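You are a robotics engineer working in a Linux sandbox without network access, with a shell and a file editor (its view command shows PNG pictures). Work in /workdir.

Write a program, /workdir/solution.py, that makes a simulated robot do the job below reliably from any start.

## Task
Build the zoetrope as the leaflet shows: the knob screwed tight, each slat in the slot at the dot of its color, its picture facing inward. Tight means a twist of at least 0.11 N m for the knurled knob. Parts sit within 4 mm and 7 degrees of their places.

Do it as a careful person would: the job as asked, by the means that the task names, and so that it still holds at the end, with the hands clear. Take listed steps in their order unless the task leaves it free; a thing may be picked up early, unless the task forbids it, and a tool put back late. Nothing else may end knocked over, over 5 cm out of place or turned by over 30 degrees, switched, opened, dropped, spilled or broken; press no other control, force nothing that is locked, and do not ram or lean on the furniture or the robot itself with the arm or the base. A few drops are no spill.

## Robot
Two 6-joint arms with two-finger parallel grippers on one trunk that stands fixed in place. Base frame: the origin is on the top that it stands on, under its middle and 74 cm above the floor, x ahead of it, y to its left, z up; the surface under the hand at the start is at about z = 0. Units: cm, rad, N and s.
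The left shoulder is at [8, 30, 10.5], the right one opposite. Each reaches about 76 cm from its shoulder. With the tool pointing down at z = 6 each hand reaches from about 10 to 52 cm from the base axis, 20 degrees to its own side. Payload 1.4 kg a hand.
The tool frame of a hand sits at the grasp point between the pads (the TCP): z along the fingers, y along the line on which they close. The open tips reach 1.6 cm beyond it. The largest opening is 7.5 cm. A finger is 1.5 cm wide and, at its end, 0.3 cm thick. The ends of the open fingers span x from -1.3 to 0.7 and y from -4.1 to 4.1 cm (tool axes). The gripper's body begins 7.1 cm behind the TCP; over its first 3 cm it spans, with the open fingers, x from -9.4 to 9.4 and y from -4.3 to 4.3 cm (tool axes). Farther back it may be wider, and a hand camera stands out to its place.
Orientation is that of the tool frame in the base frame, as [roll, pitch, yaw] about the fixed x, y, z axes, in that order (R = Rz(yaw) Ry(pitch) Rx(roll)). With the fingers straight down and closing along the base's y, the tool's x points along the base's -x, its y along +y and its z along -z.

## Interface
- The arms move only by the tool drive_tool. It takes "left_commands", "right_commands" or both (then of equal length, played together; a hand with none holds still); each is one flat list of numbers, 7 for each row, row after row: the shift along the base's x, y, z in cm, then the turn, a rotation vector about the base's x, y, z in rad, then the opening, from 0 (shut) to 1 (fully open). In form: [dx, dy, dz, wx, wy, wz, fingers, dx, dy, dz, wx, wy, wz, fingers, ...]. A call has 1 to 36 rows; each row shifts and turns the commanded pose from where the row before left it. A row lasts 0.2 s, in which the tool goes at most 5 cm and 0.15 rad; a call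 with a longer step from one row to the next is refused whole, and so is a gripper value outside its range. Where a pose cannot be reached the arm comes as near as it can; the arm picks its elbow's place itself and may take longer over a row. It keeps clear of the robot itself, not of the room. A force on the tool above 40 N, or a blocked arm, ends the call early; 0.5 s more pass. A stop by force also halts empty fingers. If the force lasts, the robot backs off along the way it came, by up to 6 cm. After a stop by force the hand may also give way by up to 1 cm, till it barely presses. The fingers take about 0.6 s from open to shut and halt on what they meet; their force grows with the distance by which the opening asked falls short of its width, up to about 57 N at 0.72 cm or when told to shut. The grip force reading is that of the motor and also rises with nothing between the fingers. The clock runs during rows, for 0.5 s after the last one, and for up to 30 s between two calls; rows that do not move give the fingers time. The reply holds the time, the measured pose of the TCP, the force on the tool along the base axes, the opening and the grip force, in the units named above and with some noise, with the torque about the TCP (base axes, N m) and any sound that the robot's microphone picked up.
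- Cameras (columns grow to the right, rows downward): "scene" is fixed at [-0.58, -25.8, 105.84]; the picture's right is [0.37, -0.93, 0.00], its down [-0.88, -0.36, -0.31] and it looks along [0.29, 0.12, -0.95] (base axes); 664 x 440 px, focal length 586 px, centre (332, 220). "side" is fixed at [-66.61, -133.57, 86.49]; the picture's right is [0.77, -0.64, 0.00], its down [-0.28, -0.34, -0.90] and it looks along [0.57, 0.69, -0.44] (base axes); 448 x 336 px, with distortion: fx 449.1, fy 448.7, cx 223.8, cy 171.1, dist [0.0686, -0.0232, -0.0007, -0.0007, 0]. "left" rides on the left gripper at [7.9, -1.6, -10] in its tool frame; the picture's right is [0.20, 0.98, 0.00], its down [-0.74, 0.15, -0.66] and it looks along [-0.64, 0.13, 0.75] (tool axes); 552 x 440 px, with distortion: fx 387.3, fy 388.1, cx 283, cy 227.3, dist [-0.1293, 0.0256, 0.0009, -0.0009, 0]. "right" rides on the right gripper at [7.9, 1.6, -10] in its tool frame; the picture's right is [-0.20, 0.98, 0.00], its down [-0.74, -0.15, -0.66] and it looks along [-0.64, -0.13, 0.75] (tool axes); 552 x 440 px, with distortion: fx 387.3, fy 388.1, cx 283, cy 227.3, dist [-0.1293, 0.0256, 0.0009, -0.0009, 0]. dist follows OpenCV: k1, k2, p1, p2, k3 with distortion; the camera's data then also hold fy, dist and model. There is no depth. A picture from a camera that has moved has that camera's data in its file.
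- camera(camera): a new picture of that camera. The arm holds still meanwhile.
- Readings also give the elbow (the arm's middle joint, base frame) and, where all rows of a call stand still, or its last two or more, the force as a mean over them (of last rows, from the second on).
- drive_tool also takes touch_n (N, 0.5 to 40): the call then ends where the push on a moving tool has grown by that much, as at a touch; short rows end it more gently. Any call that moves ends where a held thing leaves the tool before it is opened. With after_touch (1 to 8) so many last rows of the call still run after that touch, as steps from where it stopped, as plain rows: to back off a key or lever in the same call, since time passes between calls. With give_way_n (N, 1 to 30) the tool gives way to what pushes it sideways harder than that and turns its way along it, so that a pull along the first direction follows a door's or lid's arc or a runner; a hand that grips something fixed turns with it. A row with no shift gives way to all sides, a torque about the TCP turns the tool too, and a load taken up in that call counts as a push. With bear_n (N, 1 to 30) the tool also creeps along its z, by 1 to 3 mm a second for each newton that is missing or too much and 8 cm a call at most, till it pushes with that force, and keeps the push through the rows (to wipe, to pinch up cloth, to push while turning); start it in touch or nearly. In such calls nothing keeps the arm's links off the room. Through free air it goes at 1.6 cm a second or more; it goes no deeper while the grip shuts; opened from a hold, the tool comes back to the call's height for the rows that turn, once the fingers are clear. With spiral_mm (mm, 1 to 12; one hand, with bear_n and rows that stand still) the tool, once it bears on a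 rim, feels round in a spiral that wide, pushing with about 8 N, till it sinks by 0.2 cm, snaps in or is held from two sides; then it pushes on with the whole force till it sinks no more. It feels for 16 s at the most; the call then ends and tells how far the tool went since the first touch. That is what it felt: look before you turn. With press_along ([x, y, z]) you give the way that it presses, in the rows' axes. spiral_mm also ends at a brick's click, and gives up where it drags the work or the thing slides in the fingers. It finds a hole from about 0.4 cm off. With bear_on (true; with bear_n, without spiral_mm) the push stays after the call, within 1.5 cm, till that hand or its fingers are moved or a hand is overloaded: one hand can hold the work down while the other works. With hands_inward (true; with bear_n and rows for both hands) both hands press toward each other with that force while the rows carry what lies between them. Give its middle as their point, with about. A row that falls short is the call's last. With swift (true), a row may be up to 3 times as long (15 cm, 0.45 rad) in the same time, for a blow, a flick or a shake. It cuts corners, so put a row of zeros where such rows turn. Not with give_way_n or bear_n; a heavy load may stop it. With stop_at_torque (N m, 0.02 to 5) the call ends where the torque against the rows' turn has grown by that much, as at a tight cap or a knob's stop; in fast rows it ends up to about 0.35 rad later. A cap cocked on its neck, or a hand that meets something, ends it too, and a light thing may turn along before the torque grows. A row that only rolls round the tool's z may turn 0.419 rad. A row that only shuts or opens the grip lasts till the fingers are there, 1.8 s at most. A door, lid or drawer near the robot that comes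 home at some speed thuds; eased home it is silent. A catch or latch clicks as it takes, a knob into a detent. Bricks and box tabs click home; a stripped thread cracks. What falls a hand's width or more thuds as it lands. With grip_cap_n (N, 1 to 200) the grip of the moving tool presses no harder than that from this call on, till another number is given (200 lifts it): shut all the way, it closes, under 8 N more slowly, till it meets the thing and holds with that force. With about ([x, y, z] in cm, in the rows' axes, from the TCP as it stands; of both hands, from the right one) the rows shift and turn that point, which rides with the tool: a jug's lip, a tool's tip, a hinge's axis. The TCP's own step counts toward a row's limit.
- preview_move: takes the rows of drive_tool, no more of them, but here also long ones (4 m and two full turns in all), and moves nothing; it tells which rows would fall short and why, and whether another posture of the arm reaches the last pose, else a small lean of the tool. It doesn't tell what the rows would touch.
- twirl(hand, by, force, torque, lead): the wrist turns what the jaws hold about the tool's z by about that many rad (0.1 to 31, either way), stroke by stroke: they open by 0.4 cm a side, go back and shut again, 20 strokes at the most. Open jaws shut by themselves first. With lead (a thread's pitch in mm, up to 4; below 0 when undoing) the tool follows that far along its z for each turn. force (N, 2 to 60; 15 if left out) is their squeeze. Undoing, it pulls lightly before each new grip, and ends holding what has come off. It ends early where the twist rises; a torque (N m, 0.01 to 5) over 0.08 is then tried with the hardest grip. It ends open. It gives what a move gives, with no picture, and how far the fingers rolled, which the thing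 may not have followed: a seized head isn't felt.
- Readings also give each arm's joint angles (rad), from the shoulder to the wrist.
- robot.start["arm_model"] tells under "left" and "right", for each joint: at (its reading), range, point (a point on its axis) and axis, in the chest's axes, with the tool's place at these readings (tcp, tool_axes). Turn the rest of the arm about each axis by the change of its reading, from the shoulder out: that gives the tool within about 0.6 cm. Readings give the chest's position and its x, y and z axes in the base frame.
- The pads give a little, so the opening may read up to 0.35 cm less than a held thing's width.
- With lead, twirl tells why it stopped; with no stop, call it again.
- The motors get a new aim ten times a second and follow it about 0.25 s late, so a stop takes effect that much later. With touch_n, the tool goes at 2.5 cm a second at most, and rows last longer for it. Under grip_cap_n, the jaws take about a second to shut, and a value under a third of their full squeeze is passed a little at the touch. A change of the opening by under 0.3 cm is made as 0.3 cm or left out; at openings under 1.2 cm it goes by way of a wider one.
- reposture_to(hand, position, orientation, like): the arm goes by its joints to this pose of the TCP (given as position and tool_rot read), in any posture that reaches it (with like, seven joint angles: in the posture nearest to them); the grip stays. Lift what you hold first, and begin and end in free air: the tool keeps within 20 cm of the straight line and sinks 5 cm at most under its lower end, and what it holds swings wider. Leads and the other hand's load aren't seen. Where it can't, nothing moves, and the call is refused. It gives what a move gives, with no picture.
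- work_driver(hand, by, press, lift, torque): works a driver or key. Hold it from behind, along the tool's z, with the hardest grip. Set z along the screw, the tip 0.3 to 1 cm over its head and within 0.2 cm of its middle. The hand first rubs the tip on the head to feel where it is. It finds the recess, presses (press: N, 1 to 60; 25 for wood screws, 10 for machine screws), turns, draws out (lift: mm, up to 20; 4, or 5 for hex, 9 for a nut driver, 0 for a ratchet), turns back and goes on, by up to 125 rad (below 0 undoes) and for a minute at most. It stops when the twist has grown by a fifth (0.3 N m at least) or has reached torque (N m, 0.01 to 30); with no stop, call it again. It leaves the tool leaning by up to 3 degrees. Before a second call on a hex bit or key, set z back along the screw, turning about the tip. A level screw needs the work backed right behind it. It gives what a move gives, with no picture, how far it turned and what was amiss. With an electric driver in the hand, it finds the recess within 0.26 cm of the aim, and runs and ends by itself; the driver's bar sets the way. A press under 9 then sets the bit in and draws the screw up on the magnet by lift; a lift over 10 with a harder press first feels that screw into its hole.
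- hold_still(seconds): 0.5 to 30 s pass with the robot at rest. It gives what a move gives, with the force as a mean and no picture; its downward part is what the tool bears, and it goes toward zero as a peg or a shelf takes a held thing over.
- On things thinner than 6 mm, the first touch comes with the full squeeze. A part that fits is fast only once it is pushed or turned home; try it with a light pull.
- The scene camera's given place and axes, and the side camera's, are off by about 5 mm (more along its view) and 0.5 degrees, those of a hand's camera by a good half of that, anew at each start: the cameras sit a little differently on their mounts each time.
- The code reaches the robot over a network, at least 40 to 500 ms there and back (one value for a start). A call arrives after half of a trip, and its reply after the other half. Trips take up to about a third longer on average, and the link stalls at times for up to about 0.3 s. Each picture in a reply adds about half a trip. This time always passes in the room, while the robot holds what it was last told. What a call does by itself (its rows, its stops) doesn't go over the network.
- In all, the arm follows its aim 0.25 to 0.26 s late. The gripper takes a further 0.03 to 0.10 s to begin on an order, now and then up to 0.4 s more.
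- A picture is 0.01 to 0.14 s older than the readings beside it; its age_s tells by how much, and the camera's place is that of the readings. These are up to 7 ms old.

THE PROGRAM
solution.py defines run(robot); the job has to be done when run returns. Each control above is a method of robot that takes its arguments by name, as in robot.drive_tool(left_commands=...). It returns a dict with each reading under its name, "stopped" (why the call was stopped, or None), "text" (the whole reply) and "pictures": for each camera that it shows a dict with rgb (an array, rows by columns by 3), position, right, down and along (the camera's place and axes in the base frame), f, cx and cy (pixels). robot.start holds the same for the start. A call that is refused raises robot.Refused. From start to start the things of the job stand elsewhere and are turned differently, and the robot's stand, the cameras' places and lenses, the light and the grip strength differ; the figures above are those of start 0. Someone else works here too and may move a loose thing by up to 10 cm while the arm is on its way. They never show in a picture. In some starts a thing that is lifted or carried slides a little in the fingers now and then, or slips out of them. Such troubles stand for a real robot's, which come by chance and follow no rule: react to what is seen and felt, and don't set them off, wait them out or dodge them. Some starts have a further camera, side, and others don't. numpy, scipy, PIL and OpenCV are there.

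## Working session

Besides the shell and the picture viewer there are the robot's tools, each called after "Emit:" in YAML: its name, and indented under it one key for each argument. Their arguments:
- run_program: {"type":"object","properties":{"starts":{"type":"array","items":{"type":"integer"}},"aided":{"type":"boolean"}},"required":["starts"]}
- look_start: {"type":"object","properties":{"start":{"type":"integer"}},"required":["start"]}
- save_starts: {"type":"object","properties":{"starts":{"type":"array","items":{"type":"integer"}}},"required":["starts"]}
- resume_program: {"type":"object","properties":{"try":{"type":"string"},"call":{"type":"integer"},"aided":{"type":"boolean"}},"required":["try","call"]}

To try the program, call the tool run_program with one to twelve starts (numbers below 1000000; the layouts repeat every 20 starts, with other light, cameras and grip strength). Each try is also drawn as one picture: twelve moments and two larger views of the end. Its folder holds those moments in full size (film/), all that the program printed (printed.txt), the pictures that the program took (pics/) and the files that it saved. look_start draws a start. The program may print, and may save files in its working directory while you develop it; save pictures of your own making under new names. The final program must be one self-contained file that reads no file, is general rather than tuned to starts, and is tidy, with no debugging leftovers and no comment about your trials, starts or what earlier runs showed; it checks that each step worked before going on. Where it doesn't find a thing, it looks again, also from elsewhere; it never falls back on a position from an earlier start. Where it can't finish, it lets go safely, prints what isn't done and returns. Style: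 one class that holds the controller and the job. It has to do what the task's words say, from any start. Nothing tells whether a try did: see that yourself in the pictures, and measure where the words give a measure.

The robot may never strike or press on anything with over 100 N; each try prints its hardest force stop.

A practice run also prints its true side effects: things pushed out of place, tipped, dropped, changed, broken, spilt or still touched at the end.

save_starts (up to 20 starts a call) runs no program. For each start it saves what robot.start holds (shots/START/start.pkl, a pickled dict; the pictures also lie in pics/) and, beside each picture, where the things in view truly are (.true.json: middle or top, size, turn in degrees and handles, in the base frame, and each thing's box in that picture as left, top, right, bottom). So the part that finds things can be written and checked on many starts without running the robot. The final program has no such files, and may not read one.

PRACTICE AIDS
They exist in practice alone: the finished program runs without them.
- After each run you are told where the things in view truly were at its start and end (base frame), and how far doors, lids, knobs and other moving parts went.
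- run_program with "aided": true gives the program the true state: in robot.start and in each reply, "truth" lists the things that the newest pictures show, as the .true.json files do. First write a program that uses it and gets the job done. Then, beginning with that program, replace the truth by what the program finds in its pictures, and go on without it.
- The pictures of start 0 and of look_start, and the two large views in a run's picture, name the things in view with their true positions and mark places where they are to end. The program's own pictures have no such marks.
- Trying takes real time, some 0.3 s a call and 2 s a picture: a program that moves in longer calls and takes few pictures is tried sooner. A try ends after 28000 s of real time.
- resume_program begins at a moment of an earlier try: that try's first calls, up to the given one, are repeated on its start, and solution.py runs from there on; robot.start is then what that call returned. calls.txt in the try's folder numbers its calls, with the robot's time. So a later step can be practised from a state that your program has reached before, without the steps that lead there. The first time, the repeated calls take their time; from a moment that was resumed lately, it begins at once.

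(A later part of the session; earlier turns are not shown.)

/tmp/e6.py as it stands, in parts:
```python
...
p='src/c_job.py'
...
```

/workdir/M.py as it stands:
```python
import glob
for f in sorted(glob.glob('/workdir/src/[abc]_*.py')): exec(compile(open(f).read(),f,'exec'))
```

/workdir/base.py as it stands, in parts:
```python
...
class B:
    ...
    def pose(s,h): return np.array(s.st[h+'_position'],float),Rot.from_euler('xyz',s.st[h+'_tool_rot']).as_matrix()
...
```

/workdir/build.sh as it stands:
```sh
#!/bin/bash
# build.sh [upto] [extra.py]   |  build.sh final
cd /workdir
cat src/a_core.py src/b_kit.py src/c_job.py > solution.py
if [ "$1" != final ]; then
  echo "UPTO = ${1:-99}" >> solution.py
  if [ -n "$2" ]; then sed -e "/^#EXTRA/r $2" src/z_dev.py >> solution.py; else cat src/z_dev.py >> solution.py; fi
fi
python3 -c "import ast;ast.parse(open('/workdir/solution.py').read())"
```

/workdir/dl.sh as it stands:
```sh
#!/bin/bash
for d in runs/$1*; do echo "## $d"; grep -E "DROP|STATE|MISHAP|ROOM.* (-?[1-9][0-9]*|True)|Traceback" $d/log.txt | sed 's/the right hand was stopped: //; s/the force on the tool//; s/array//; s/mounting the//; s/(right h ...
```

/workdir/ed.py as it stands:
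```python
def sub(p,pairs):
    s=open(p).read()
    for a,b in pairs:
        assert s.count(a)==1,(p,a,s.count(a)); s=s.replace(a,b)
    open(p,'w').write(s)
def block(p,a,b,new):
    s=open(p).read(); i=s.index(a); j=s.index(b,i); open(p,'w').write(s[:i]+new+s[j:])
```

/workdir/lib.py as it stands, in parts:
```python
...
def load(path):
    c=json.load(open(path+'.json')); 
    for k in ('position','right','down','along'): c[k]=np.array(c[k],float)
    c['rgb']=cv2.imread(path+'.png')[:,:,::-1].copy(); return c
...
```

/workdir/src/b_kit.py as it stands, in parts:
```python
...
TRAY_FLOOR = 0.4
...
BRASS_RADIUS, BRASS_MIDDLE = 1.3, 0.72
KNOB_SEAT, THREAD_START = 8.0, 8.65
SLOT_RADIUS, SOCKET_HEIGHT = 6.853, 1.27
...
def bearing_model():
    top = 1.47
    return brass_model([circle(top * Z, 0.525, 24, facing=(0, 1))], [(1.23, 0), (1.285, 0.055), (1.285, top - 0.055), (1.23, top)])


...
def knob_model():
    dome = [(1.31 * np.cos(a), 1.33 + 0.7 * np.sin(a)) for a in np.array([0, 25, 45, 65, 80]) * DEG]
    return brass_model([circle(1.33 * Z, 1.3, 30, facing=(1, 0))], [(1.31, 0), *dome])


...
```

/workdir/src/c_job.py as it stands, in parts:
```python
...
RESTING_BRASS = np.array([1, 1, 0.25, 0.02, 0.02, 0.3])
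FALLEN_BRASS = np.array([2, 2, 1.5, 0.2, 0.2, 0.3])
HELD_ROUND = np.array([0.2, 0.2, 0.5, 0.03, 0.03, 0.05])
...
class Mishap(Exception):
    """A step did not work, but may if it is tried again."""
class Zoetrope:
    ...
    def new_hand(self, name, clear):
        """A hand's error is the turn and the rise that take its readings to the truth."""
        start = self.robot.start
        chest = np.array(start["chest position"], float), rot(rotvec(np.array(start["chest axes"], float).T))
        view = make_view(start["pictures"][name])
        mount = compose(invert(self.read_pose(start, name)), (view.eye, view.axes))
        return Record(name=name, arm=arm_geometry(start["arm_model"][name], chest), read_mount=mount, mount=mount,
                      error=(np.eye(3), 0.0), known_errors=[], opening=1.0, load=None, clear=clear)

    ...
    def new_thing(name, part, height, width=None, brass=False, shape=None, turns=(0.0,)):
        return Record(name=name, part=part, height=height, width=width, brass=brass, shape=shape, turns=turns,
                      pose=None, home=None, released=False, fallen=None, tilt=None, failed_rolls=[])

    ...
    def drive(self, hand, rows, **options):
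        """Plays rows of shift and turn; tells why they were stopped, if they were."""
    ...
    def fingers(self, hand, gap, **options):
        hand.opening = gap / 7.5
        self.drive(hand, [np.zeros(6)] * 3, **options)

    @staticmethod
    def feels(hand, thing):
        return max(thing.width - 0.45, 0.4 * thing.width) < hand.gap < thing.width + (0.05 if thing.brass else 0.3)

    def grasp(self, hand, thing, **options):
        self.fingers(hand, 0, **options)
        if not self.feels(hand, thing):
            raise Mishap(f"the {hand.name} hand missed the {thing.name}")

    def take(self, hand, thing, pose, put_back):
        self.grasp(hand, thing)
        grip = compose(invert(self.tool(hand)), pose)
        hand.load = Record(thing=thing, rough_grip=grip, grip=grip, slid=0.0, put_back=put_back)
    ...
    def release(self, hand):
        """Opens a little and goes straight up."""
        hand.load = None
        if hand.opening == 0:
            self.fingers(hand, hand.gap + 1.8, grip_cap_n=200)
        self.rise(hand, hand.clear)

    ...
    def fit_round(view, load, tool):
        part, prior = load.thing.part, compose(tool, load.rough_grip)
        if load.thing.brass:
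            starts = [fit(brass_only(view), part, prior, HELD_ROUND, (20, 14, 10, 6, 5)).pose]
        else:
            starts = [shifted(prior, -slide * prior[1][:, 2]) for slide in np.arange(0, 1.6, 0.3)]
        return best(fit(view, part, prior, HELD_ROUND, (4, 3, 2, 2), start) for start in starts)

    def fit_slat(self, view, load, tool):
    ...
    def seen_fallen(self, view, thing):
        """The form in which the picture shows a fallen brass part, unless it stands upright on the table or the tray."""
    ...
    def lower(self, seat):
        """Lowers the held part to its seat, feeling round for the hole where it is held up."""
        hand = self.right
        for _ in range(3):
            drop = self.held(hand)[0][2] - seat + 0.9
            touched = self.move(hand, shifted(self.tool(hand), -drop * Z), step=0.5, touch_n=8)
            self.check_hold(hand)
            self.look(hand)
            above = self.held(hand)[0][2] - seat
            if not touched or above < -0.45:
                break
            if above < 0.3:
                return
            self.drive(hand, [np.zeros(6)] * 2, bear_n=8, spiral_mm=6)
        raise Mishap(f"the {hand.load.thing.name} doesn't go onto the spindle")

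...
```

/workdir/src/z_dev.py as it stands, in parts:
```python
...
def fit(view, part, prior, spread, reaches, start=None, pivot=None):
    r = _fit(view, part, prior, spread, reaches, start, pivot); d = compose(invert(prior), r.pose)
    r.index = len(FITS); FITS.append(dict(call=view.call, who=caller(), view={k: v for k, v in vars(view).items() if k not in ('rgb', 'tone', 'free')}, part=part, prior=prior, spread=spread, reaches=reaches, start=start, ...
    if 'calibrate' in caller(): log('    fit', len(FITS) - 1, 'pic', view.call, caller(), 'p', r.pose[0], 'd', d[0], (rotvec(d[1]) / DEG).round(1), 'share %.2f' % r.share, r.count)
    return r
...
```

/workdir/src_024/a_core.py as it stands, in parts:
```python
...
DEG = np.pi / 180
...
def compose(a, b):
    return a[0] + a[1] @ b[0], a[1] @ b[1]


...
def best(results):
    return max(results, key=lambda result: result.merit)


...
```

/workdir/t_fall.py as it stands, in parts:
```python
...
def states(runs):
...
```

```bash
cd /workdir && cat > t_fall4.py <<'E'
from t_fall import *
from multiprocessing import Pool
S=states(['025','026','027','028','029','030']); seen=set(); U=[]
for s in S:
    t=s['truth'][0]; key=(s['id'].split(':')[0],tuple(np.round(t['centre'][:2],0)),t['tilt'],tuple(s['pose'][0][:2].round()))
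    if key in seen or np.linalg.norm(np.array(t['centre'][:2])-s['pose'][0][:2])>3.5 or t['centre'][2]>3: continue
    seen.add(key); U.append(s)
J=Zoetrope.__new__(Zoetrope)
J.bearing=J.new_thing("bearing", bearing_model(), TRAY_FLOOR, 2.55, brass=True); J.knob=J.new_thing("knob", knob_model(), TRAY_FLOOR, 2.55, brass=True)
def one(i):
    s=U[i]; t=s['truth'][0]; v=s['view']; thing=getattr(J,s['name']); thing.pose=s['pose']
    tt=t['tilt'] if s['name']=='knob' else min(t['tilt'],180-t['tilt'])
    out=[]
    for z in (1.5,0.3,0.15):
        M.FALLEN_BRASS[2]=z
        f=J.seen_fallen(v,thing); out.append(f and (f.pose[0], round(f.tilt/DEG)))
    if all(o is None for o in out) and tt<5: return None
    return f"{s['id']:12s}{s['name'][0]} t{tt:3d} z{t['centre'][2]} | "+' | '.join('None'.ljust(24) if o is None else f"{(o[0]-t['centre']).round(1)} {o[1]}".ljust(24) for o in out)
if __name__=='__main__':
    with Pool(2) as p: print(len(U)); print('\n'.join(x for x in p.map(one,range(len(U))) if x))
E
time python3 t_fall4.py; grep -h -A1 "lower<mount<mount_knob" runs/02[0-4]*/log.txt | grep "load " | awk '{print $(NF-12), $(NF-11), $(NF-10)}' | head -3; grep -h -A1 "lower<mount<mount_knob" runs/02[0-9]*/log.txt runs/030*/log.txt| grep -E "load |spiral" | cut -c1-150
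```

```text
133
025_43:75   b t 22 z1.5 | [ 0.2  0.  -0.1] 22      | [ 0.2 -0.  -0.2] 22      | [ 0.2 -0.  -0.2] 21     
025_43:132  b t 24 z1.5 | [ 0.1  0.  -0.1] 24      | [ 0.2  0.  -0.1] 24      | [ 0.2 -0.  -0.2] 23     
025_43:219  b t 20 z1.5 | [ 0.1  0.  -0.1] 21      | [ 0.1 -0.  -0.1] 21      | [ 0.1 -0.  -0.2] 20     
025_43:415  k t180 z1.1 | [0.  0.1 0.2] 177        | [0.1 0.1 0. ] 178        | [0.1 0.1 0.1] 178       
025_43:453  k t 88 z1.6 | [ 0.1  0.3 -0.1] 89      | [ 0.1  0.2 -0.2] 89      | [ 0.1  0.2 -0.4] 90     
025_65:420  k t 90 z1.2 | [ 0.2 -0.2 -0.2] 90      | [ 0.2 -0.2 -0.1] 89      | [ 0.2 -0.2 -0.1] 89     
025_65:436  k t 88 z1.2 | [ 0.2 -0.1 -0. ] 79      | [ 0.2 -0.1 -0.1] 79      | [ 0.2 -0.1 -0.1] 79     
025_65:472  k t 88 z1.2 | [ 0.1 -0.2 -0.2] 99      | [ 0.1 -0.2 -0.1] 98      | [ 0.1 -0.2 -0.1] 98     
028_1004:144b t 19 z1.5 | [ 0.   0.1 -0.1] 18      | [ 0.   0.1 -0.1] 18      | [ 0.1  0.1 -0.2] 18     
028_1004:278b t  9 z1.6 | None                     | None                     | None                    
028_1004:293b t  9 z1.6 | None                     | None                     | None                    
028_1004:312b t  9 z1.6 | None                     | None                     | None                    
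028_1004:318b t  9 z1.6 | None                     | None                     | None                    
028_1004:360b t  9 z1.6 | None                     | None                     | None                    
028_150:130 b t 23 z1.5 | [-0.3 -1.  -0.1] 21      | [-0.3 -1.  -0.1] 21      | [-0.3 -1.  -0.1] 21     
028_150:205 b t 24 z1.5 | [-0.3 -0.9 -0. ] 23      | [-0.3 -0.9 -0.1] 23      | [-0.2 -1.  -0.2] 22     
028_43:133  b t 22 z1.5 | [ 0.1  0.  -0. ] 22      | [ 0.1  0.  -0.1] 22      | [ 0.2 -0.  -0.2] 22     
029_1004:102b t 30 z1.2 | [-0.   0.1  0. ] 31      | [-0.   0.1 -0. ] 31      | [-0.   0.1  0. ] 30     
029_150:75  b t 21 z1.5 | [-0.3 -0.9 -0.1] 19      | [-0.3 -1.  -0.2] 19      | [-0.2 -1.  -0.2] 19     
029_150:117 b t 20 z1.5 | [-0.3 -1.  -0.2] 18      | [-0.3 -1.  -0.2] 18      | [-0.3 -1.  -0.3] 18     
029_150:159 b t 32 z1.2 | [-0.1 -0.6 -0.1] 35      | [-0.1 -0.6 -0.1] 35      | [-0.1 -0.6 -0.1] 35     
029_150:204 b t 90 z1.2 | [ 0.3 -0.1 -0.5] 88      | [ 0.2 -0.1 -0.2] 88      | [ 0.1 -0.1 -0.2] 87     
029_192:73  b t 18 z1.4 | [ 0.  -0.1  0. ] 18      | [ 0.  -0.1 -0.1] 18      | [ 0.1 -0.2 -0.2] 18     
029_297:88  b t 90 z1.2 | [ 0.5 -0.5 -0.1] 88      | [ 0.5 -0.5 -0.1] 88      | [ 0.5 -0.5 -0.1] 88     
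029_65:129  b t 34 z1.3 | [ 0.1 -0.1  0. ] 36      | [ 0.1 -0.1 -0. ] 34      | [ 0.2 -0.1 -0.1] 36     
030_171:75  b t 20 z1.5 | [-0.7 -0.3 -0.3] 20      | [-0.7 -0.3 -0.3] 20      | [-0.7 -0.3 -0.3] 20     
030_171:117 b t 35 z1.3 | [-0.4 -0.5 -0.9] 19      | None                     | None                    
030_171:193 b t 90 z1.2 | [ 0.1 -0.8 -0.7] 89      | [ 0.1 -0.7 -0.5] 90      | [-0.  -0.7 -0.3] 89     
030_171:342 k t180 z1.5 | [-0.4 -0.7 -0.2] 175     | [-0.4 -0.7 -0.3] 175     | [-0.4 -0.7 -0.3] 175    
030_171:366 k t 88 z1.6 | [-0.7 -0.8 -0.6] 102     | [-0.7 -0.7 -0.5] 102     | [-0.7 -0.7 -0.5] 102    
030_297:77  b t 28 z1.2 | [ 0.8 -0.6 -0.5] 26      | [ 0.5 -0.5 -0.2] 28      | [ 0.8 -0.5 -0.2] 33     
030_43:86   b t 32 z1.2 | [ 0.4 -0.1 -0.8] 18      | [ 0.4  0.1 -0.5] 19      | [ 0.4  0.1 -0.3] 27     
d [ 0.02
8.38] d [
-11.43 8.51] d
[134 t153]   load 466 pic 134 knob p [ 20.41 -11.11   8.47] d [ 0.02 -0.1   0.1 ] [-1.4  0.4 -0. ] share 0.86 50
[127 t188]   load 495 pic 127 knob p [20.27 -7.24  8.38] d [ 0.04 -0.01 -0.02] [-1.9 -0.  -0. ] share 0.73 38
[122 t168]   load 455 pic 122 knob p [ 20.24 -11.43   8.51] d [0.01 0.07 0.05] [-1.1  0.1 -0. ] share 0.84 47
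[122 t190]   load 433 pic 122 knob p [20.34 -7.59  8.37] d [ 0.08  0.07 -0.09] [-0.6  0.6  0. ] share 0.88 49
[122 t204]   load 459 pic 122 knob p [ 20.11 -12.56   8.48] d [ 0.01 -0.22 -0.07] [-1.   0.6  0. ] share 0.89 51
[177 t214]   load 757 pic 177 knob p [ 20.19 -11.7    8.46] d [-0.12 -0.15  0.06] [-2.1 -0.2 -0. ] share 0.83 44
[130 t179]   load 459 pic 130 knob p [20.46 -7.35  8.58] d [ 0.04 -0.13  0.12] [-1.4 -0.  -0. ] share 0.80 44
[124 t184]   load 472 pic 124 knob p [20.47 -6.94  8.44] d [0.07 0.05 0.05] [-1.3  0.2 -0. ] share 0.75 39
[118 t180]   load 434 pic 118 knob p [20.09 -7.43  8.5 ] d [ 0.15 -0.12  0.1 ] [-2.2 -0.  -0. ] share 0.81 44
[120 t144]   load 451 pic 120 knob p [ 20.39 -11.17   8.44] d [-0.09  0.24  0.08] [-2.5  0.1 -0. ] share 0.88 49
[120 t148]   load 451 pic 120 knob p [ 20.43 -12.     8.57] d [-0.09 -0.14  0.22] [-2.1  0.3 -0. ] share 0.87 47
[129 t184]   load 448 pic 129 knob p [20.05 -7.64  8.54] d [-0.16 -0.06  0.03] [-1.2 -0.3 -0. ] share 0.85 44
[116 t152]   load 425 pic 116 knob p [20.36 -7.29  8.63] d [0.26 0.09 0.12] [-2.1  0.6 -0. ] share 0.75 41
[114 t169]   load 408 pic 114 knob p [ 19.81 -12.5    8.43] d [-0.04  0.12 -0.03] [-2.6  0.4 -0. ] share 0.86 48
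[110 t139]   load 380 pic 110 knob p [ 20.42 -12.42   8.48] d [-0.03  0.07 -0.08] [-1.9  1.2 -0. ] share 0.91 53
[120 t198]   load 475 pic 120 knob p [13.3  -5.89  8.3 ] d [ 0.08 -0.   -0.14] [-1.5 -0.9  0. ] share 0.72 41
[116 t154]   load 425 pic 116 knob p [14.07 -4.64  8.61] d [-0.22 -0.18  0.07] [-1.9  0.   0. ] share 0.75 39
[126 t158]   load 454 pic 126 knob p [ 20.12 -11.61   8.58] d [-0.27 -0.    0.11] [-1.6 -0.1 -0. ] share 0.90 47
[133 t177]   load 500 pic 133 knob p [20.35 -7.47  8.62] d [-0.02 -0.14  0.13] [-1.9  0.7 -0. ] share 0.81 44
[144 t225]   load 529 pic 144 knob p [ 27.41 -11.52   8.32] d [ 0.19  0.1  -0.02] [-2.7 -0.5 -0. ] share 0.82 46
[148 t173]   load 551 pic 148 knob p [27.46 -7.09  8.53] d [-0.01 -0.13 -0.04] [-1.8 -0.7 -0. ] share 0.80 43
[157 t210]   load 563 pic 157 knob p [27.42 -7.06  8.39] d [-0.3  -0.2  -0.06] [-1.8  0.5  0. ] share 0.80 45
[638 t968]   load 4867 pic 638 knob p [20.36 -5.05  8.48] d [ 0.05 -0.09 -0.05] [-0.5 -0.6 -0. ] share 0.82 45
[483 t625]   load 3652 pic 483 knob p [ 20.17 -11.68   8.41] d [-0.03 -0.18  0.01] [-1.3  0.2  0. ] share 0.84 48
[339 t431]   load 2068 pic 339 knob p [ 20.16 -11.71   8.51] d [-0.01 -0.03  0.03] [-1.  -2.7 -0. ] share 0.85 44
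[329 t480]   load 1630 pic 329 knob p [20.39 -7.09  8.48] d [-0.01 -0.24  0.07] [-3.6 -0.1 -0. ] share 0.81 43
[368 t595]   load 2007 pic 368 knob p [20.22 -7.06  8.47] d [-0.04 -0.02  0.13] [-1.4 -2.  -0. ] share 0.83 44
[351 t516]   load 1805 pic 351 knob p [20.41 -7.5   8.34] d [ 0.06  0.07 -0.04] [-1.4 -0.9 -0. ] share 0.84 42
[316 t373]   load 1506 pic 316 knob p [ 20.2  -11.61   8.57] d [0.03 0.1  0.07] [-1.3 -1.3 -0. ] share 0.89 49
[440 t501]   load 2171 pic 440 knob p [ 20.33 -11.02   8.53] d [ 0.   -0.28 -0.02] [-1.4  1.8 -0. ] share 0.89 48
[408 t586]   load 2259 pic 408 knob p [ 20.29 -11.38   8.44] d [-0.02  0.03 -0.12] [-1.  -1.2 -0. ] share 0.78 45
[317 t495]   load 1452 pic 317 knob p [20.36 -7.54  8.44] d [ 0.09  0.08 -0.03] [-1.2  0.8 -0. ] share 0.88 45
[350 t423]   load 1797 pic 350 knob p [ 19.93 -11.62   9.07] d [0.03 0.22 0.17] [-2.2 -1.8 -0. ] share 0.73 40
[351 t441]  r lower<mount<mount_knob 2 d [0. 0. 0.] p [20.08, -11.8, 11.43] F [1.7, 1.1, 9.5] o 2.38 {'bear_n': 8, 'spiral_mm': 6} ['the right tool we
[353 t442]   load 1799 pic 353 knob p [ 20.16 -11.58   8.94] d [ 0.13 -0.01  0.02] [-0.8 -0.7  0. ] share 0.80 40
[324 t396]   load 1542 pic 324 knob p [ 20.34 -12.04   8.49] d [ 0.03 -0.24  0.15] [-1.  -1.6 -0. ] share 0.83 45
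[310 t392]   load 1495 pic 310 knob p [ 20.02 -11.63   8.6 ] d [-0.12 -0.13  0.17] [-2.2  0.4 -0. ] share 0.79 41
real	2m20.136s
user	4m10.066s
sys	0m11.200s
```

```bash
cd /workdir && grep -h "sits knob True" runs/02[0-9]*/log.txt runs/030*/log.txt | grep "seat 8.65" | awk '{print $(NF-4)}' | tr -d ']' | sort -n | tr '\n' ' '; echo; python3 - <<'E'
from ed import *
sub('src/b_kit.py',[("KNOB_SEAT, THREAD_START = 8.0, 8.65","KNOB_SEAT, THREAD_START = 8.0, 8.55")])
sub('src/c_job.py',[
("FALLEN_BRASS = np.array([2, 2, 1.5,","FALLEN_BRASS = np.array([2, 2, 0.3,"),
("known_errors=[], opening=1.0, load=None,","known_errors=[], opening=1.0, shut=False, load=None,"),
("""        hand.opening = gap / 7.5
        self.drive(hand, [np.zeros(6)] * 3, **options)
""","""        hand.opening = gap / 7.5
        self.drive(hand, [np.zeros(6)] * 3, **options)
"""),
("""    def grasp(self, hand, thing, **options):
        self.fingers(hand, 0, **options)
        if not self.feels(hand, thing):
            raise Mishap(f"the {hand.name} hand missed the {thing.name}")
""","""    def grasp(self, hand, thing, **options):
        \"\"\"Shuts the fingers. On a brass part they shut in two stages, lest a miss pinch the tray's rim.\"\"\"
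        hand.shut = True
        for gap in (thing.width - 0.8, 0) if thing.brass else (0,):
            self.fingers(hand, gap, **options)
            if not self.feels(hand, thing):
                raise Mishap(f"the {hand.name} hand missed the {thing.name}")
"""),
("""        if hand.opening == 0:
            self.fingers(hand, hand.gap + 1.8, grip_cap_n=200)
""","""        if hand.shut:
            hand.shut = False
            self.fingers(hand, hand.gap + 1.8, grip_cap_n=200)
"""),
("""        return best(fit(view, part, prior, HELD_ROUND, (4, 3, 2, 2), start) for start in starts)
""","""        return best(fit(view, part, prior, HELD_ROUND, (4, 3, 2, 2), start) for start in starts + [compose(tool, load.grip)])
"""),
])
E
grep -n "opening" src/c_job.py
```

```text
  8.42 8.43 8.44 8.46 8.53 8.53 8.55 8.58 8.61 8.62 8.63 8.63 8.64 8.64 8.65 8.66 8.66 8.67 8.67 8.68 8.71 8.71 8.72 8.72 8.72 8.72 8.73 8.74 8.74 8.75 8.75 8.76 
52:                      error=(np.eye(3), 0.0), known_errors=[], opening=1.0, shut=False, load=None, clear=clear)
75:            hand.gap, hand.angles = reply[hand.name + "_opening"], reply[hand.name + "_joint angles"]
89:            numbers = [float(n) for row in rows[first:first + 36] for n in (*row, hand.opening)]
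115:        row = [*(point - hand.read[0]), *rotvec(turn @ hand.read[1].T), hand.opening]
144:        hand.opening = gap / 7.5
456:        hand.opening = max(thing.width + 2.2, 4.0) / 7.5
634:            hand.opening = 5.5 / 7.5
698:        hand.opening = gap / 7.5
```

```bash
cd /workdir && for n in bearing disc; do grep -h -A1 "lower<mount<mount_$n" runs/02[0-9]*/log.txt runs/030*/log.txt | grep "load " | sed 's/.* p \[\([^]]*\)\].*/\1/' | awk '{print $3}' | sort -n | tr '\n' ' '; echo; done; grep -c spiral runs/02[0-9]*/log.txt runs/030*/log.txt | grep -v ":0"
```

```text
3.32 3.33 3.34 3.35 3.35 3.37 3.38 3.39 3.4 3.41 3.41 3.42 3.42 3.42 3.42 3.43 3.43 3.44 3.44 3.44 3.44 3.44 3.44 3.45 3.45 3.45 3.46 3.46 3.46 3.46 3.47 3.47 3.49 3.49 3.5 3.52 3.53 5.52 6.21 7.41 
5.49 5.49 5.51 5.51 5.51 5.51 5.51 5.51 5.52 5.52 5.52 5.52 5.53 5.53 5.53 5.53 5.53 5.53 5.53 5.54 5.54 5.54 5.54 5.54 5.55 5.55 5.55 5.55 5.55 5.56 5.56 5.56 5.56 5.58 5.58 5.58 5.58 9.84 
runs/023_start487/log.txt:1
runs/028_start1004/log.txt:3
runs/030_start297/log.txt:1
```

```bash
cd /workdir && python3 - <<'E'
from ed import *
sub('src/c_job.py',[("            if above < 0.3:\n","            if above < 0.25:\n")])
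E
./build.sh 7 x_drop.py
```

```text
(no output)
```

Emit:
run_program:
  starts: [43,297,129,213,255,276]
  aided: true

```text
start 43: the program ran to its end; ended at 686 s after 404 calls; force stops 0; side effects: none; picture: runs/031_start43/film.png
truly, at the start (base frame, cm): zoetrope foot middle [33.1, -17.5, 4.6], turned 143.0 degrees; brass bearing middle [25.4, -39.0, 1.1], turned 95.0 degrees; slotted disc middle [39.3, -42.7, 1.9], turned -85.0 degrees; red slat middle [32.1, 9.9, 5.4], turned -88.0 degrees; orange slat middle [45.0, 17.4, 5.4], turned -88.0 degrees; yellow slat middle [25.3, 16.6, 5.4], turned -88.0 degrees; green slat middle [38.7, 10.2, 5.4], turned -88.0 degrees; teal slat middle [25.8, 2.6, 5.4], turned -88.0 degrees; blue slat middle [45.6, 3.4, 5.4], turned -88.0 degrees; purple slat middle [32.4, 2.9, 5.4], turned -88.0 degrees; pink slat middle [25.5, 9.6, 5.4], turned -88.0 degrees; brown slat middle [38.4, 17.2, 5.4], turned -88.0 degrees; white slat middle [31.9, 16.9, 5.4], turned -88.0 degrees; knurled knob middle [26.3, -48.9, 1.5], turned 95.0 degrees; red audio plug middle [39.1, 30.4, 1.1], turned 90.0 degrees; green audio plug middle [39.1, 26.0, 1.1], turned 90.0 degrees
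truly, at the end (base frame, cm): zoetrope foot middle [20.4, -11.8, 4.6], turned 143.0 degrees; brass bearing middle [20.5, -11.8, 4.2], turned -55.0 degrees; slotted disc middle [20.4, -11.8, 6.4], turned -9.0 degrees; red slat middle [32.1, 9.9, 5.4], turned -88.0 degrees; orange slat middle [45.0, 17.4, 5.4], turned -88.0 degrees; yellow slat middle [25.3, 16.6, 5.4], turned -88.0 degrees; green slat middle [38.7, 10.2, 5.4], turned -88.0 degrees; teal slat middle [25.8, 2.6, 5.4], turned -88.0 degrees; blue slat middle [45.6, 3.4, 5.4], turned -88.0 degrees; purple slat middle [32.4, 2.9, 5.4], turned -88.0 degrees; pink slat middle [25.5, 9.6, 5.4], turned -88.0 degrees; brown slat middle [38.4, 17.2, 5.4], turned -88.0 degrees; white slat middle [31.9, 16.9, 5.4], turned -88.0 degrees; knurled knob middle [20.4, -11.8, 9.1], turned 160.0 degrees; yellow audio lead middle [31.1, 40.6, 0.6]; zoetrope tray middle [35.3, -43.1, 0.6], turned -85.0 degrees
mounting the bearing: the bearing slipped out of the right hand
mounting the bearing: the bearing slipped out of the right hand
mounting the bearing: the right hand was stopped: stopped in row 2 (right hand): t
mounting the bearing: the bearing slipped out of the right hand
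mounting the bearing: the bearing slipped out of the right hand
mounting the disc: the disc slipped out of the right hand
mounting the disc: the disc slipped out of the right hand
mounting the knob: the knob slipped out of the right hand
The zoetrope is built.

start 297: the program ran to its end; ended at 639 s after 379 calls; force stops 0; side effects: none; picture: runs/031_start297/film.png
truly, at the start (base frame, cm): zoetrope foot middle [21.3, -18.0, 4.6], turned -22.0 degrees; brass bearing middle [21.0, -41.8, 1.1], turned 84.0 degrees; slotted disc middle [33.8, -48.2, 1.9], turned -96.0 degrees; red slat middle [26.4, 9.5, 5.4], turned -90.0 degrees; orange slat middle [39.6, 16.5, 5.4], turned -90.0 degrees; yellow slat middle [19.8, 16.5, 5.4], turned -90.0 degrees; green slat middle [33.0, 9.5, 5.4], turned -90.0 degrees; teal slat middle [19.8, 2.5, 5.4], turned -90.0 degrees; blue slat middle [39.6, 2.5, 5.4], turned -90.0 degrees; purple slat middle [26.4, 2.5, 5.4], turned -90.0 degrees; pink slat middle [19.8, 9.5, 5.4], turned -90.0 degrees; brown slat middle [33.0, 16.5, 5.4], turned -90.0 degrees; white slat middle [26.4, 16.5, 5.4], turned -90.0 degrees; knurled knob middle [19.9, -51.7, 1.5], turned 84.0 degrees; green audio plug middle [39.1, 28.4, 1.1], turned 90.0 degrees; red audio plug middle [39.1, 32.8, 1.1], turned 90.0 degrees
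truly, at the end (base frame, cm): zoetrope foot middle [20.6, -12.0, 4.6], turned -23.0 degrees; brass bearing middle [20.6, -12.0, 4.2], turned -16.0 degrees; slotted disc middle [20.6, -12.0, 6.4], turned -4.0 degrees; red slat middle [26.4, 9.5, 5.4], turned -90.0 degrees; orange slat middle [39.6, 16.5, 5.4], turned -90.0 degrees; yellow slat middle [19.8, 16.5, 5.4], turned -90.0 degrees; green slat middle [33.0, 9.5, 5.4], turned -90.0 degrees; teal slat middle [19.8, 2.5, 5.4], turned -90.0 degrees; blue slat middle [39.6, 2.5, 5.4], turned -90.0 degrees; purple slat middle [26.4, 2.5, 5.4], turned -90.0 degrees; pink slat middle [19.8, 9.5, 5.4], turned -90.0 degrees; brown slat middle [33.0, 16.5, 5.4], turned -90.0 degrees; white slat middle [26.4, 16.5, 5.4], turned -90.0 degrees; knurled knob middle [20.6, -12.0, 9.1], turned -156.0 degrees; zoetrope tray middle [29.8, -47.5, 0.6], turned -97.0 degrees; yellow audio lead middle [26.1, 40.6, 0.6]
mounting the bearing: the bearing slipped out of the right hand
mounting the bearing: the bearing slipped out of the right hand
mounting the bearing: the bearing slipped out of the right hand
mounting the bearing: the bearing slipped out of the right hand
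mounting the disc: the disc slipped out of the right hand
mounting the disc: the disc slipped out of the right hand
mounting the knob: the knob slipped out of the right hand
The zoetrope is built.

start 129: the program ran to its end; ended at 628 s after 333 calls; force stops 0; side effects: zo bearing was dropped, not set down; zo knob was dropped, not set down; picture: runs/031_start129/film.png
truly, at the start (base frame, cm): zoetrope foot middle [41.9, -15.4, 4.6], turned -12.0 degrees; brass bearing middle [25.7, -31.3, 1.1], turned 88.0 degrees; slotted disc middle [39.0, -36.8, 1.9], turned -92.0 degrees; red slat middle [31.0, 19.4, 5.4], turned -92.0 degrees; orange slat middle [44.4, 26.0, 5.4], turned -92.0 degrees; yellow slat middle [24.6, 26.6, 5.4], turned -92.0 degrees; green slat middle [37.6, 19.2, 5.4], turned -92.0 degrees; teal slat middle [24.2, 12.6, 5.4], turned -92.0 degrees; blue slat middle [44.0, 12.0, 5.4], turned -92.0 degrees; purple slat middle [30.8, 12.4, 5.4], turned -92.0 degrees; pink slat middle [24.4, 19.6, 5.4], turned -92.0 degrees; brown slat middle [37.8, 26.2, 5.4], turned -92.0 degrees; white slat middle [31.2, 26.4, 5.4], turned -92.0 degrees; knurled knob middle [25.3, -41.2, 1.5], turned 88.0 degrees; green audio plug middle [39.1, 36.0, 1.1], turned 90.0 degrees; zoetrope tray middle [35.0, -36.6, 0.6], turned -92.0 degrees
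truly, at the end (base frame, cm): zoetrope foot middle [20.2, -8.0, 4.6], turned -13.0 degrees; brass bearing middle [20.2, -8.1, 4.2], turned 165.0 degrees; slotted disc middle [20.2, -8.1, 6.4], turned -19.0 degrees; red slat middle [31.0, 19.4, 5.4], turned -92.0 degrees; orange slat middle [44.4, 26.0, 5.4], turned -92.0 degrees; yellow slat middle [24.6, 26.6, 5.4], turned -92.0 degrees; green slat middle [37.6, 19.2, 5.4], turned -92.0 degrees; teal slat middle [24.2, 12.6, 5.4], turned -92.0 degrees; blue slat middle [44.0, 12.0, 5.4], turned -92.0 degrees; purple slat middle [30.8, 12.4, 5.4], turned -92.0 degrees; pink slat middle [24.4, 19.6, 5.4], turned -92.0 degrees; brown slat middle [37.8, 26.2, 5.4], turned -92.0 degrees; white slat middle [31.2, 26.4, 5.4], turned -92.0 degrees; knurled knob middle [20.2, -8.0, 9.1], turned -103.0 degrees; blue audio lead middle [31.1, 46.2, 0.6]; red audio lead middle [31.1, 41.8, 0.6]
mounting the bearing: the bearing slipped out of the right hand
mounting the bearing: the bearing slipped out of the right hand
mounting the bearing: the bearing slipped out of the right hand
mounting the bearing: the bearing slipped out of the right hand
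mounting the disc: the disc slipped out of the right hand
mounting the disc: the disc slipped out of the right hand
mounting the knob: the knob slipped out of the right hand
The zoetrope is built.

start 213: the program ran to its end; ended at 643 s after 379 calls; force stops 0; side effects: none; picture: runs/031_start213/film.png
truly, at the start (base frame, cm): zoetrope foot middle [36.9, -7.8, 4.6], turned -148.0 degrees; brass bearing middle [25.6, -36.4, 1.1], turned 89.0 degrees; slotted disc middle [39.0, -41.6, 1.9], turned -91.0 degrees; red slat middle [31.4, 14.5, 5.4], turned -90.0 degrees; orange slat middle [44.6, 21.5, 5.4], turned -90.0 degrees; yellow slat middle [24.8, 21.5, 5.4], turned -90.0 degrees; green slat middle [38.0, 14.5, 5.4], turned -90.0 degrees; teal slat middle [24.8, 7.5, 5.4], turned -90.0 degrees; blue slat middle [44.6, 7.5, 5.4], turned -90.0 degrees; purple slat middle [31.4, 7.5, 5.4], turned -90.0 degrees; pink slat middle [24.8, 14.5, 5.4], turned -90.0 degrees; brown slat middle [38.0, 21.5, 5.4], turned -90.0 degrees; white slat middle [31.4, 21.5, 5.4], turned -90.0 degrees; knurled knob middle [25.4, -46.4, 1.5], turned 89.0 degrees; green audio plug middle [39.1, 31.0, 1.1], turned 90.0 degrees; red audio plug middle [39.1, 35.4, 1.1], turned 90.0 degrees
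truly, at the end (base frame, cm): zoetrope foot middle [20.2, -7.1, 4.6], turned -148.0 degrees; brass bearing middle [20.2, -7.1, 4.2], turned -14.0 degrees; slotted disc middle [20.2, -7.1, 6.4], turned -13.0 degrees; red slat middle [31.4, 14.5, 5.4], turned -90.0 degrees; orange slat middle [44.6, 21.5, 5.4], turned -90.0 degrees; yellow slat middle [24.8, 21.5, 5.4], turned -90.0 degrees; green slat middle [38.0, 14.5, 5.4], turned -90.0 degrees; teal slat middle [24.8, 7.5, 5.4], turned -90.0 degrees; blue slat middle [44.6, 7.5, 5.4], turned -90.0 degrees; purple slat middle [31.4, 7.5, 5.4], turned -90.0 degrees; pink slat middle [24.8, 14.5, 5.4], turned -90.0 degrees; brown slat middle [38.0, 21.5, 5.4], turned -90.0 degrees; white slat middle [31.4, 21.5, 5.4], turned -90.0 degrees; knurled knob middle [20.2, -7.1, 9.1], turned 174.0 degrees; yellow audio lead middle [31.1, 45.6, 0.6]; blue audio lead middle [31.1, 41.2, 0.6]
mounting the bearing: the bearing slipped out of the right hand
mounting the bearing: the bearing slipped out of the right hand
mounting the bearing: the bearing slipped out of the right hand
mounting the bearing: the bearing is not where it was
mounting the bearing: the bearing slipped out of the right hand
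mounting the disc: the disc slipped out of the right hand
mounting the disc: the disc slipped out of the right hand
mounting the knob: the knob slipped out of the right hand
The zoetrope is built.

start 255: the program ran to its end; ended at 727 s after 329 calls; force stops 0; side effects: none; picture: runs/031_start255/film.png
truly, at the start (base frame, cm): zoetrope foot middle [33.9, -28.6, 4.6], turned -103.0 degrees; brass bearing middle [25.6, -45.3, 1.1], turned 92.0 degrees; slotted disc middle [39.2, -49.9, 1.9], turned -88.0 degrees; red slat middle [30.6, 9.9, 5.4], turned -91.0 degrees; orange slat middle [43.9, 16.7, 5.4], turned -91.0 degrees; yellow slat middle [24.1, 16.9, 5.4], turned -91.0 degrees; green slat middle [37.2, 9.8, 5.4], turned -91.0 degrees; teal slat middle [24.0, 2.9, 5.4], turned -91.0 degrees; blue slat middle [43.8, 2.7, 5.4], turned -91.0 degrees; purple slat middle [30.6, 2.9, 5.4], turned -91.0 degrees; pink slat middle [24.0, 9.9, 5.4], turned -91.0 degrees; brown slat middle [37.3, 16.8, 5.4], turned -91.0 degrees; white slat middle [30.7, 16.9, 5.4], turned -91.0 degrees; knurled knob middle [25.9, -55.3, 1.5], turned 92.0 degrees; red audio plug middle [39.1, 30.4, 1.1], turned 90.0 degrees; green audio plug middle [39.1, 26.0, 1.1], turned 90.0 degrees
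truly, at the end (base frame, cm): zoetrope foot middle [19.6, -11.7, 4.6], turned -104.0 degrees; brass bearing middle [19.6, -11.7, 4.2], turned -150.0 degrees; slotted disc middle [19.6, -11.7, 6.4], turned -3.0 degrees; red slat middle [30.6, 9.9, 5.4], turned -91.0 degrees; orange slat middle [43.9, 16.7, 5.4], turned -91.0 degrees; yellow slat middle [24.1, 16.9, 5.4], turned -91.0 degrees; green slat middle [37.2, 9.8, 5.4], turned -91.0 degrees; teal slat middle [24.0, 2.9, 5.4], turned -91.0 degrees; blue slat middle [43.8, 2.7, 5.4], turned -91.0 degrees; purple slat middle [30.6, 2.9, 5.4], turned -91.0 degrees; pink slat middle [24.0, 9.9, 5.4], turned -91.0 degrees; brown slat middle [37.3, 16.8, 5.4], turned -91.0 degrees; white slat middle [30.7, 16.9, 5.4], turned -91.0 degrees; knurled knob middle [19.6, -11.7, 9.1], turned -150.0 degrees; yellow audio lead middle [31.1, 40.6, 0.6]; zoetrope tray middle [35.2, -50.0, 0.6], turned -88.0 degrees
mounting the bearing: the bearing slipped out of the right hand
mounting the bearing: the bearing slipped out of the right hand
mounting the bearing: the bearing slipped out of the right hand
mounting the bearing: the bearing slipped out of the right hand
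mounting the disc: the disc slipped out of the right hand
mounting the disc: the disc slipped out of the right hand
mounting the knob: the knob slipped out of the right hand
The zoetrope is built.

start 276: the program ran to its end; ended at 880 s after 446 calls; force stops 0; side effects: none; picture: runs/031_start276/film.png
truly, at the start (base frame, cm): zoetrope foot middle [35.9, -17.7, 4.6], turned 132.0 degrees; brass bearing middle [20.0, -39.4, 1.1], turned 90.0 degrees; slotted disc middle [33.5, -44.4, 1.9], turned -90.0 degrees; red slat middle [26.4, 14.5, 5.4], turned -90.0 degrees; orange slat middle [39.6, 21.5, 5.4], turned -90.0 degrees; yellow slat middle [19.8, 21.5, 5.4], turned -90.0 degrees; green slat middle [33.0, 14.5, 5.4], turned -90.0 degrees; teal slat middle [19.8, 7.5, 5.4], turned -90.0 degrees; blue slat middle [39.6, 7.5, 5.4], turned -90.0 degrees; purple slat middle [26.4, 7.5, 5.4], turned -90.0 degrees; pink slat middle [19.8, 14.5, 5.4], turned -90.0 degrees; brown slat middle [33.0, 21.5, 5.4], turned -90.0 degrees; white slat middle [26.4, 21.5, 5.4], turned -90.0 degrees; knurled knob middle [20.0, -49.4, 1.5], turned 90.0 degrees; green audio plug middle [39.1, 33.4, 1.1], turned 90.0 degrees; green audio plug middle [34.1, 31.0, 1.1], turned 90.0 degrees
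truly, at the end (base frame, cm): zoetrope foot middle [20.2, -7.9, 4.6], turned 133.0 degrees; brass bearing middle [20.3, -7.9, 4.2], turned -150.0 degrees; slotted disc middle [20.3, -7.9, 6.4], turned -4.0 degrees; red slat middle [26.4, 14.5, 5.4], turned -90.0 degrees; orange slat middle [39.6, 21.5, 5.4], turned -90.0 degrees; yellow slat middle [19.8, 21.5, 5.4], turned -90.0 degrees; green slat middle [33.0, 14.5, 5.4], turned -90.0 degrees; teal slat middle [19.8, 7.5, 5.4], turned -90.0 degrees; blue slat middle [39.6, 7.5, 5.4], turned -90.0 degrees; purple slat middle [26.4, 7.5, 5.4], turned -90.0 degrees; pink slat middle [19.8, 14.5, 5.4], turned -90.0 degrees; brown slat middle [33.0, 21.5, 5.4], turned -90.0 degrees; white slat middle [26.4, 21.5, 5.4], turned -90.0 degrees; knurled knob middle [20.2, -7.9, 9.1], turned -164.0 degrees; yellow audio plug middle [34.1, 44.2, 1.1], turned 90.0 degrees; yellow audio lead middle [26.1, 45.6, 0.6]
mounting the bearing: the bearing slipped out of the right hand
mounting the bearing: the right hand was stopped: stopped in row 1 (right hand): t
mounting the bearing: the bearing slipped out of the right hand
mounting the bearing: the bearing slipped out of the right hand
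mounting the bearing: the right hand was stopped: stopped in row 5 (right hand): t
mounting the bearing: the bearing slipped out of the right hand
mounting the disc: the disc slipped out of the right hand
mounting the disc: the disc slipped out of the right hand
mounting the knob: the knob slipped out of the right hand
The zoetrope is built.
```

```bash
cd /workdir && ./dl.sh 031_start129 | cut -c1-170; grep -h -A3 "lower<mount" runs/031_start129/log.txt | cut -c1-190; for s in 43 297 213 255 276; do grep -h DROP runs/031_start$s/log.txt | sed 's/.*DROP //' | tr '\n' ';' | tr -s ' '; echo; done
```

```text
## runs/031_start129
[58 t91] DROP bearing at [ 23.72 -22.91  14.  ] d 7.4
[70 t108] STATE 70 bearing None [([24.1, -26.5, 1.1], 107.0, 0)]
[74 t112] STATE 74 bearing None [([24.1, -26.5, 1.1], 107.0, 0)]
[78 t114]   ROOM bearing -30 True
[89 t130] DROP bearing at [ 22.76 -19.64  14.  ] d 11.0
[101 t148] STATE 101 bearing None [([22.6, -21.0, 0.7], 130.0, 0)]
[105 t150]   ROOM bearing -50 False
[116 t166] DROP bearing at [ 22.85 -20.7    8.08] d 8.5
[129 t183] STATE 129 bearing None [([22.6, -21.0, 0.7], 124.0, 0)]
[133 t185]   ROOM bearing -50 False
[144 t202] DROP bearing at [ 22.07 -16.97  14.  ] d 14.6
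[156 t219] STATE 156 bearing None [([21.9, -17.9, 0.7], 143.0, 0)]
[194 t269] DROP disc at [ 33.73 -28.7    6.2 ] d 9.4
[219 t305] DROP disc at [ 33.9  -28.73   6.2 ] d 9.0
[274 t376] DROP knob at [ 22.28 -20.88  14.  ] d 19.4
[284 t390] STATE 284 knob None [([22.2, -21.9, 1.1], 145.0, 0)]
[288 t394] STATE 288 knob None [([22.2, -21.9, 1.1], 145.0, 0)]
[292 t396]   ROOM knob -80 False
[175 t245]  r lower<mount<mount_bearing 14 d [ 0.    0.   -6.95] p [20.0, -7.26, 5.57] F [-0.2, -1.2, -0.6] o 2.39 {'touch_n': 8} ["stopped in row 14 (right hand): the force on the tool chan
[176 t245]   load 673 pic 176 bearing p [19.97 -7.36  3.42] d [ 0.04 -0.1  -0.07] [-0.3 -0.2  0. ] share 0.76 47
[177 t247]  r fingers<release<mount 3 d [0. 0. 0.] p [20.0, -7.26, 5.58] F [0.1, 0.2, -0.3] o 4.21 {'grip_cap_n': 200}  
[178 t249]  r rise<release<mount 3 d [0.   0.   7.37] p [20.02, -7.34, 12.83] F [-0.4, -0.3, -0.5] o 4.21   
--
[245 t343]  r lower<mount<mount_disc 11 d [ 0.    0.   -5.49] p [20.05, -7.35, 7.5] F [-1.2, -2.3, -1.3] o 3.27 {'touch_n': 8} ["stopped in row 11 (right hand): the force on the tool changed
[246 t343]   load 985 pic 246 disc p [20.   -7.38  5.58] d [-0.07 -0.15  0.03] [0.5 0.8 0.5] share 0.97 365
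[247 t345]  r fingers<release<mount 3 d [0. 0. 0.] p [20.14, -7.35, 7.49] F [-0.2, 0.3, -0.2] o 5.06 {'grip_cap_n': 200}  
[248 t346]  r rise<release<mount 3 d [0.   0.   5.44] p [20.04, -7.4, 12.75] F [-0.3, -0.3, -1.0] o 5.06   
--
[305 t419]  r lower<mount<mount_knob 4 d [ 0.    0.   -1.89] p [20.06, -7.33, 10.51] F [-2.3, -1.4, -1.9] o 2.46 {'touch_n': 8} ["stopped in row 4 (right hand): the force on the tool changed
[306 t419]   load 1221 pic 306 knob p [20.08 -7.4   8.53] d [-0.23 -0.21  0.01] [-1.5 -0.3  0. ] share 0.85 44
[307 t421]  r fingers<release<mount 3 d [0. 0. 0.] p [20.09, -7.26, 10.56] F [0.5, -0.9, -0.9] o 4.26 {'grip_cap_n': 200}  
[308 t422]  r rise<release<mount 1 d [0.  0.  2.4] p [20.18, -7.31, 12.77] F [-0.4, -0.4, 0.0] o 4.26   
bearing at [ 23.62 -29.36 6.2 ] d 8.4;bearing at [ 23.47 -29.32 6.2 ] d 9.3;bearing at [ 23.57 -30.01 14. ] d 8.9;bearing at [ 22.58 -23.58 14. ] d 13.9;disc at [ 35.82 -36.75 6.2 ] d 5.6;disc at [ 33.4 -32.81 6.26] d 9.4;knob at [ 24.01 -34.32 6.2 ] d 13.8;
bearing at [ 20.66 -32.6 6.2 ] d 8.3;bearing at [ 20.67 -31.17 6.2 ] d 10.7;bearing at [ 21.03 -23.21 14. ] d 18.2;disc at [ 30.32 -39.69 6.2 ] d 8.1;disc at [ 28.35 -34.48 6.22] d 13.9;knob at [ 19.84 -35.67 6.21] d 16.4;
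bearing at [ 23.87 -26.88 6.2 ] d 7.7;bearing at [ 23.13 -25.09 6.2 ] d 9.6;bearing at [ 23.26 -25.41 14. ] d 10.9;bearing at [ 22.1 -11.44 14. ] d 24.7;disc at [ 35.6 -35.4 6.2] d 5.7;disc at [ 33.63 -31.76 6.2 ] d 10.0;knob at [ 23.8 -33.54 6.2 ] d 11.8;
bearing at [ 24.22 -36.22 6.2 ] d 6.6;bearing at [ 23.97 -34.53 6.22] d 9.8;bearing at [ 23.58 -31.44 6.2 ] d 12.8;bearing at [ 22.06 -23.44 14. ] d 20.7;disc at [ 36.04 -42.95 6.2 ] d 5.3;disc at [ 34.61 -40.37 6.2 ] d 9.6;knob at [ 22.99 -32.73 6.21] d 21.0;
bearing at [ 20.28 -31.04 6.2 ] d 7.7;bearing at [ 20.06 -30.08 6.2 ] d 8.2;bearing at [ 20.56 -29.82 6.2 ] d 8.8;bearing at [19.97 -9.6 14. ] d 29.0;disc at [ 31.29 -38.11 6.2 ] d 4.9;disc at [ 29. -32.69 6.2 ] d 12.8;knob at [ 20.16 -29.14 6.2 ] d 20.8;
```

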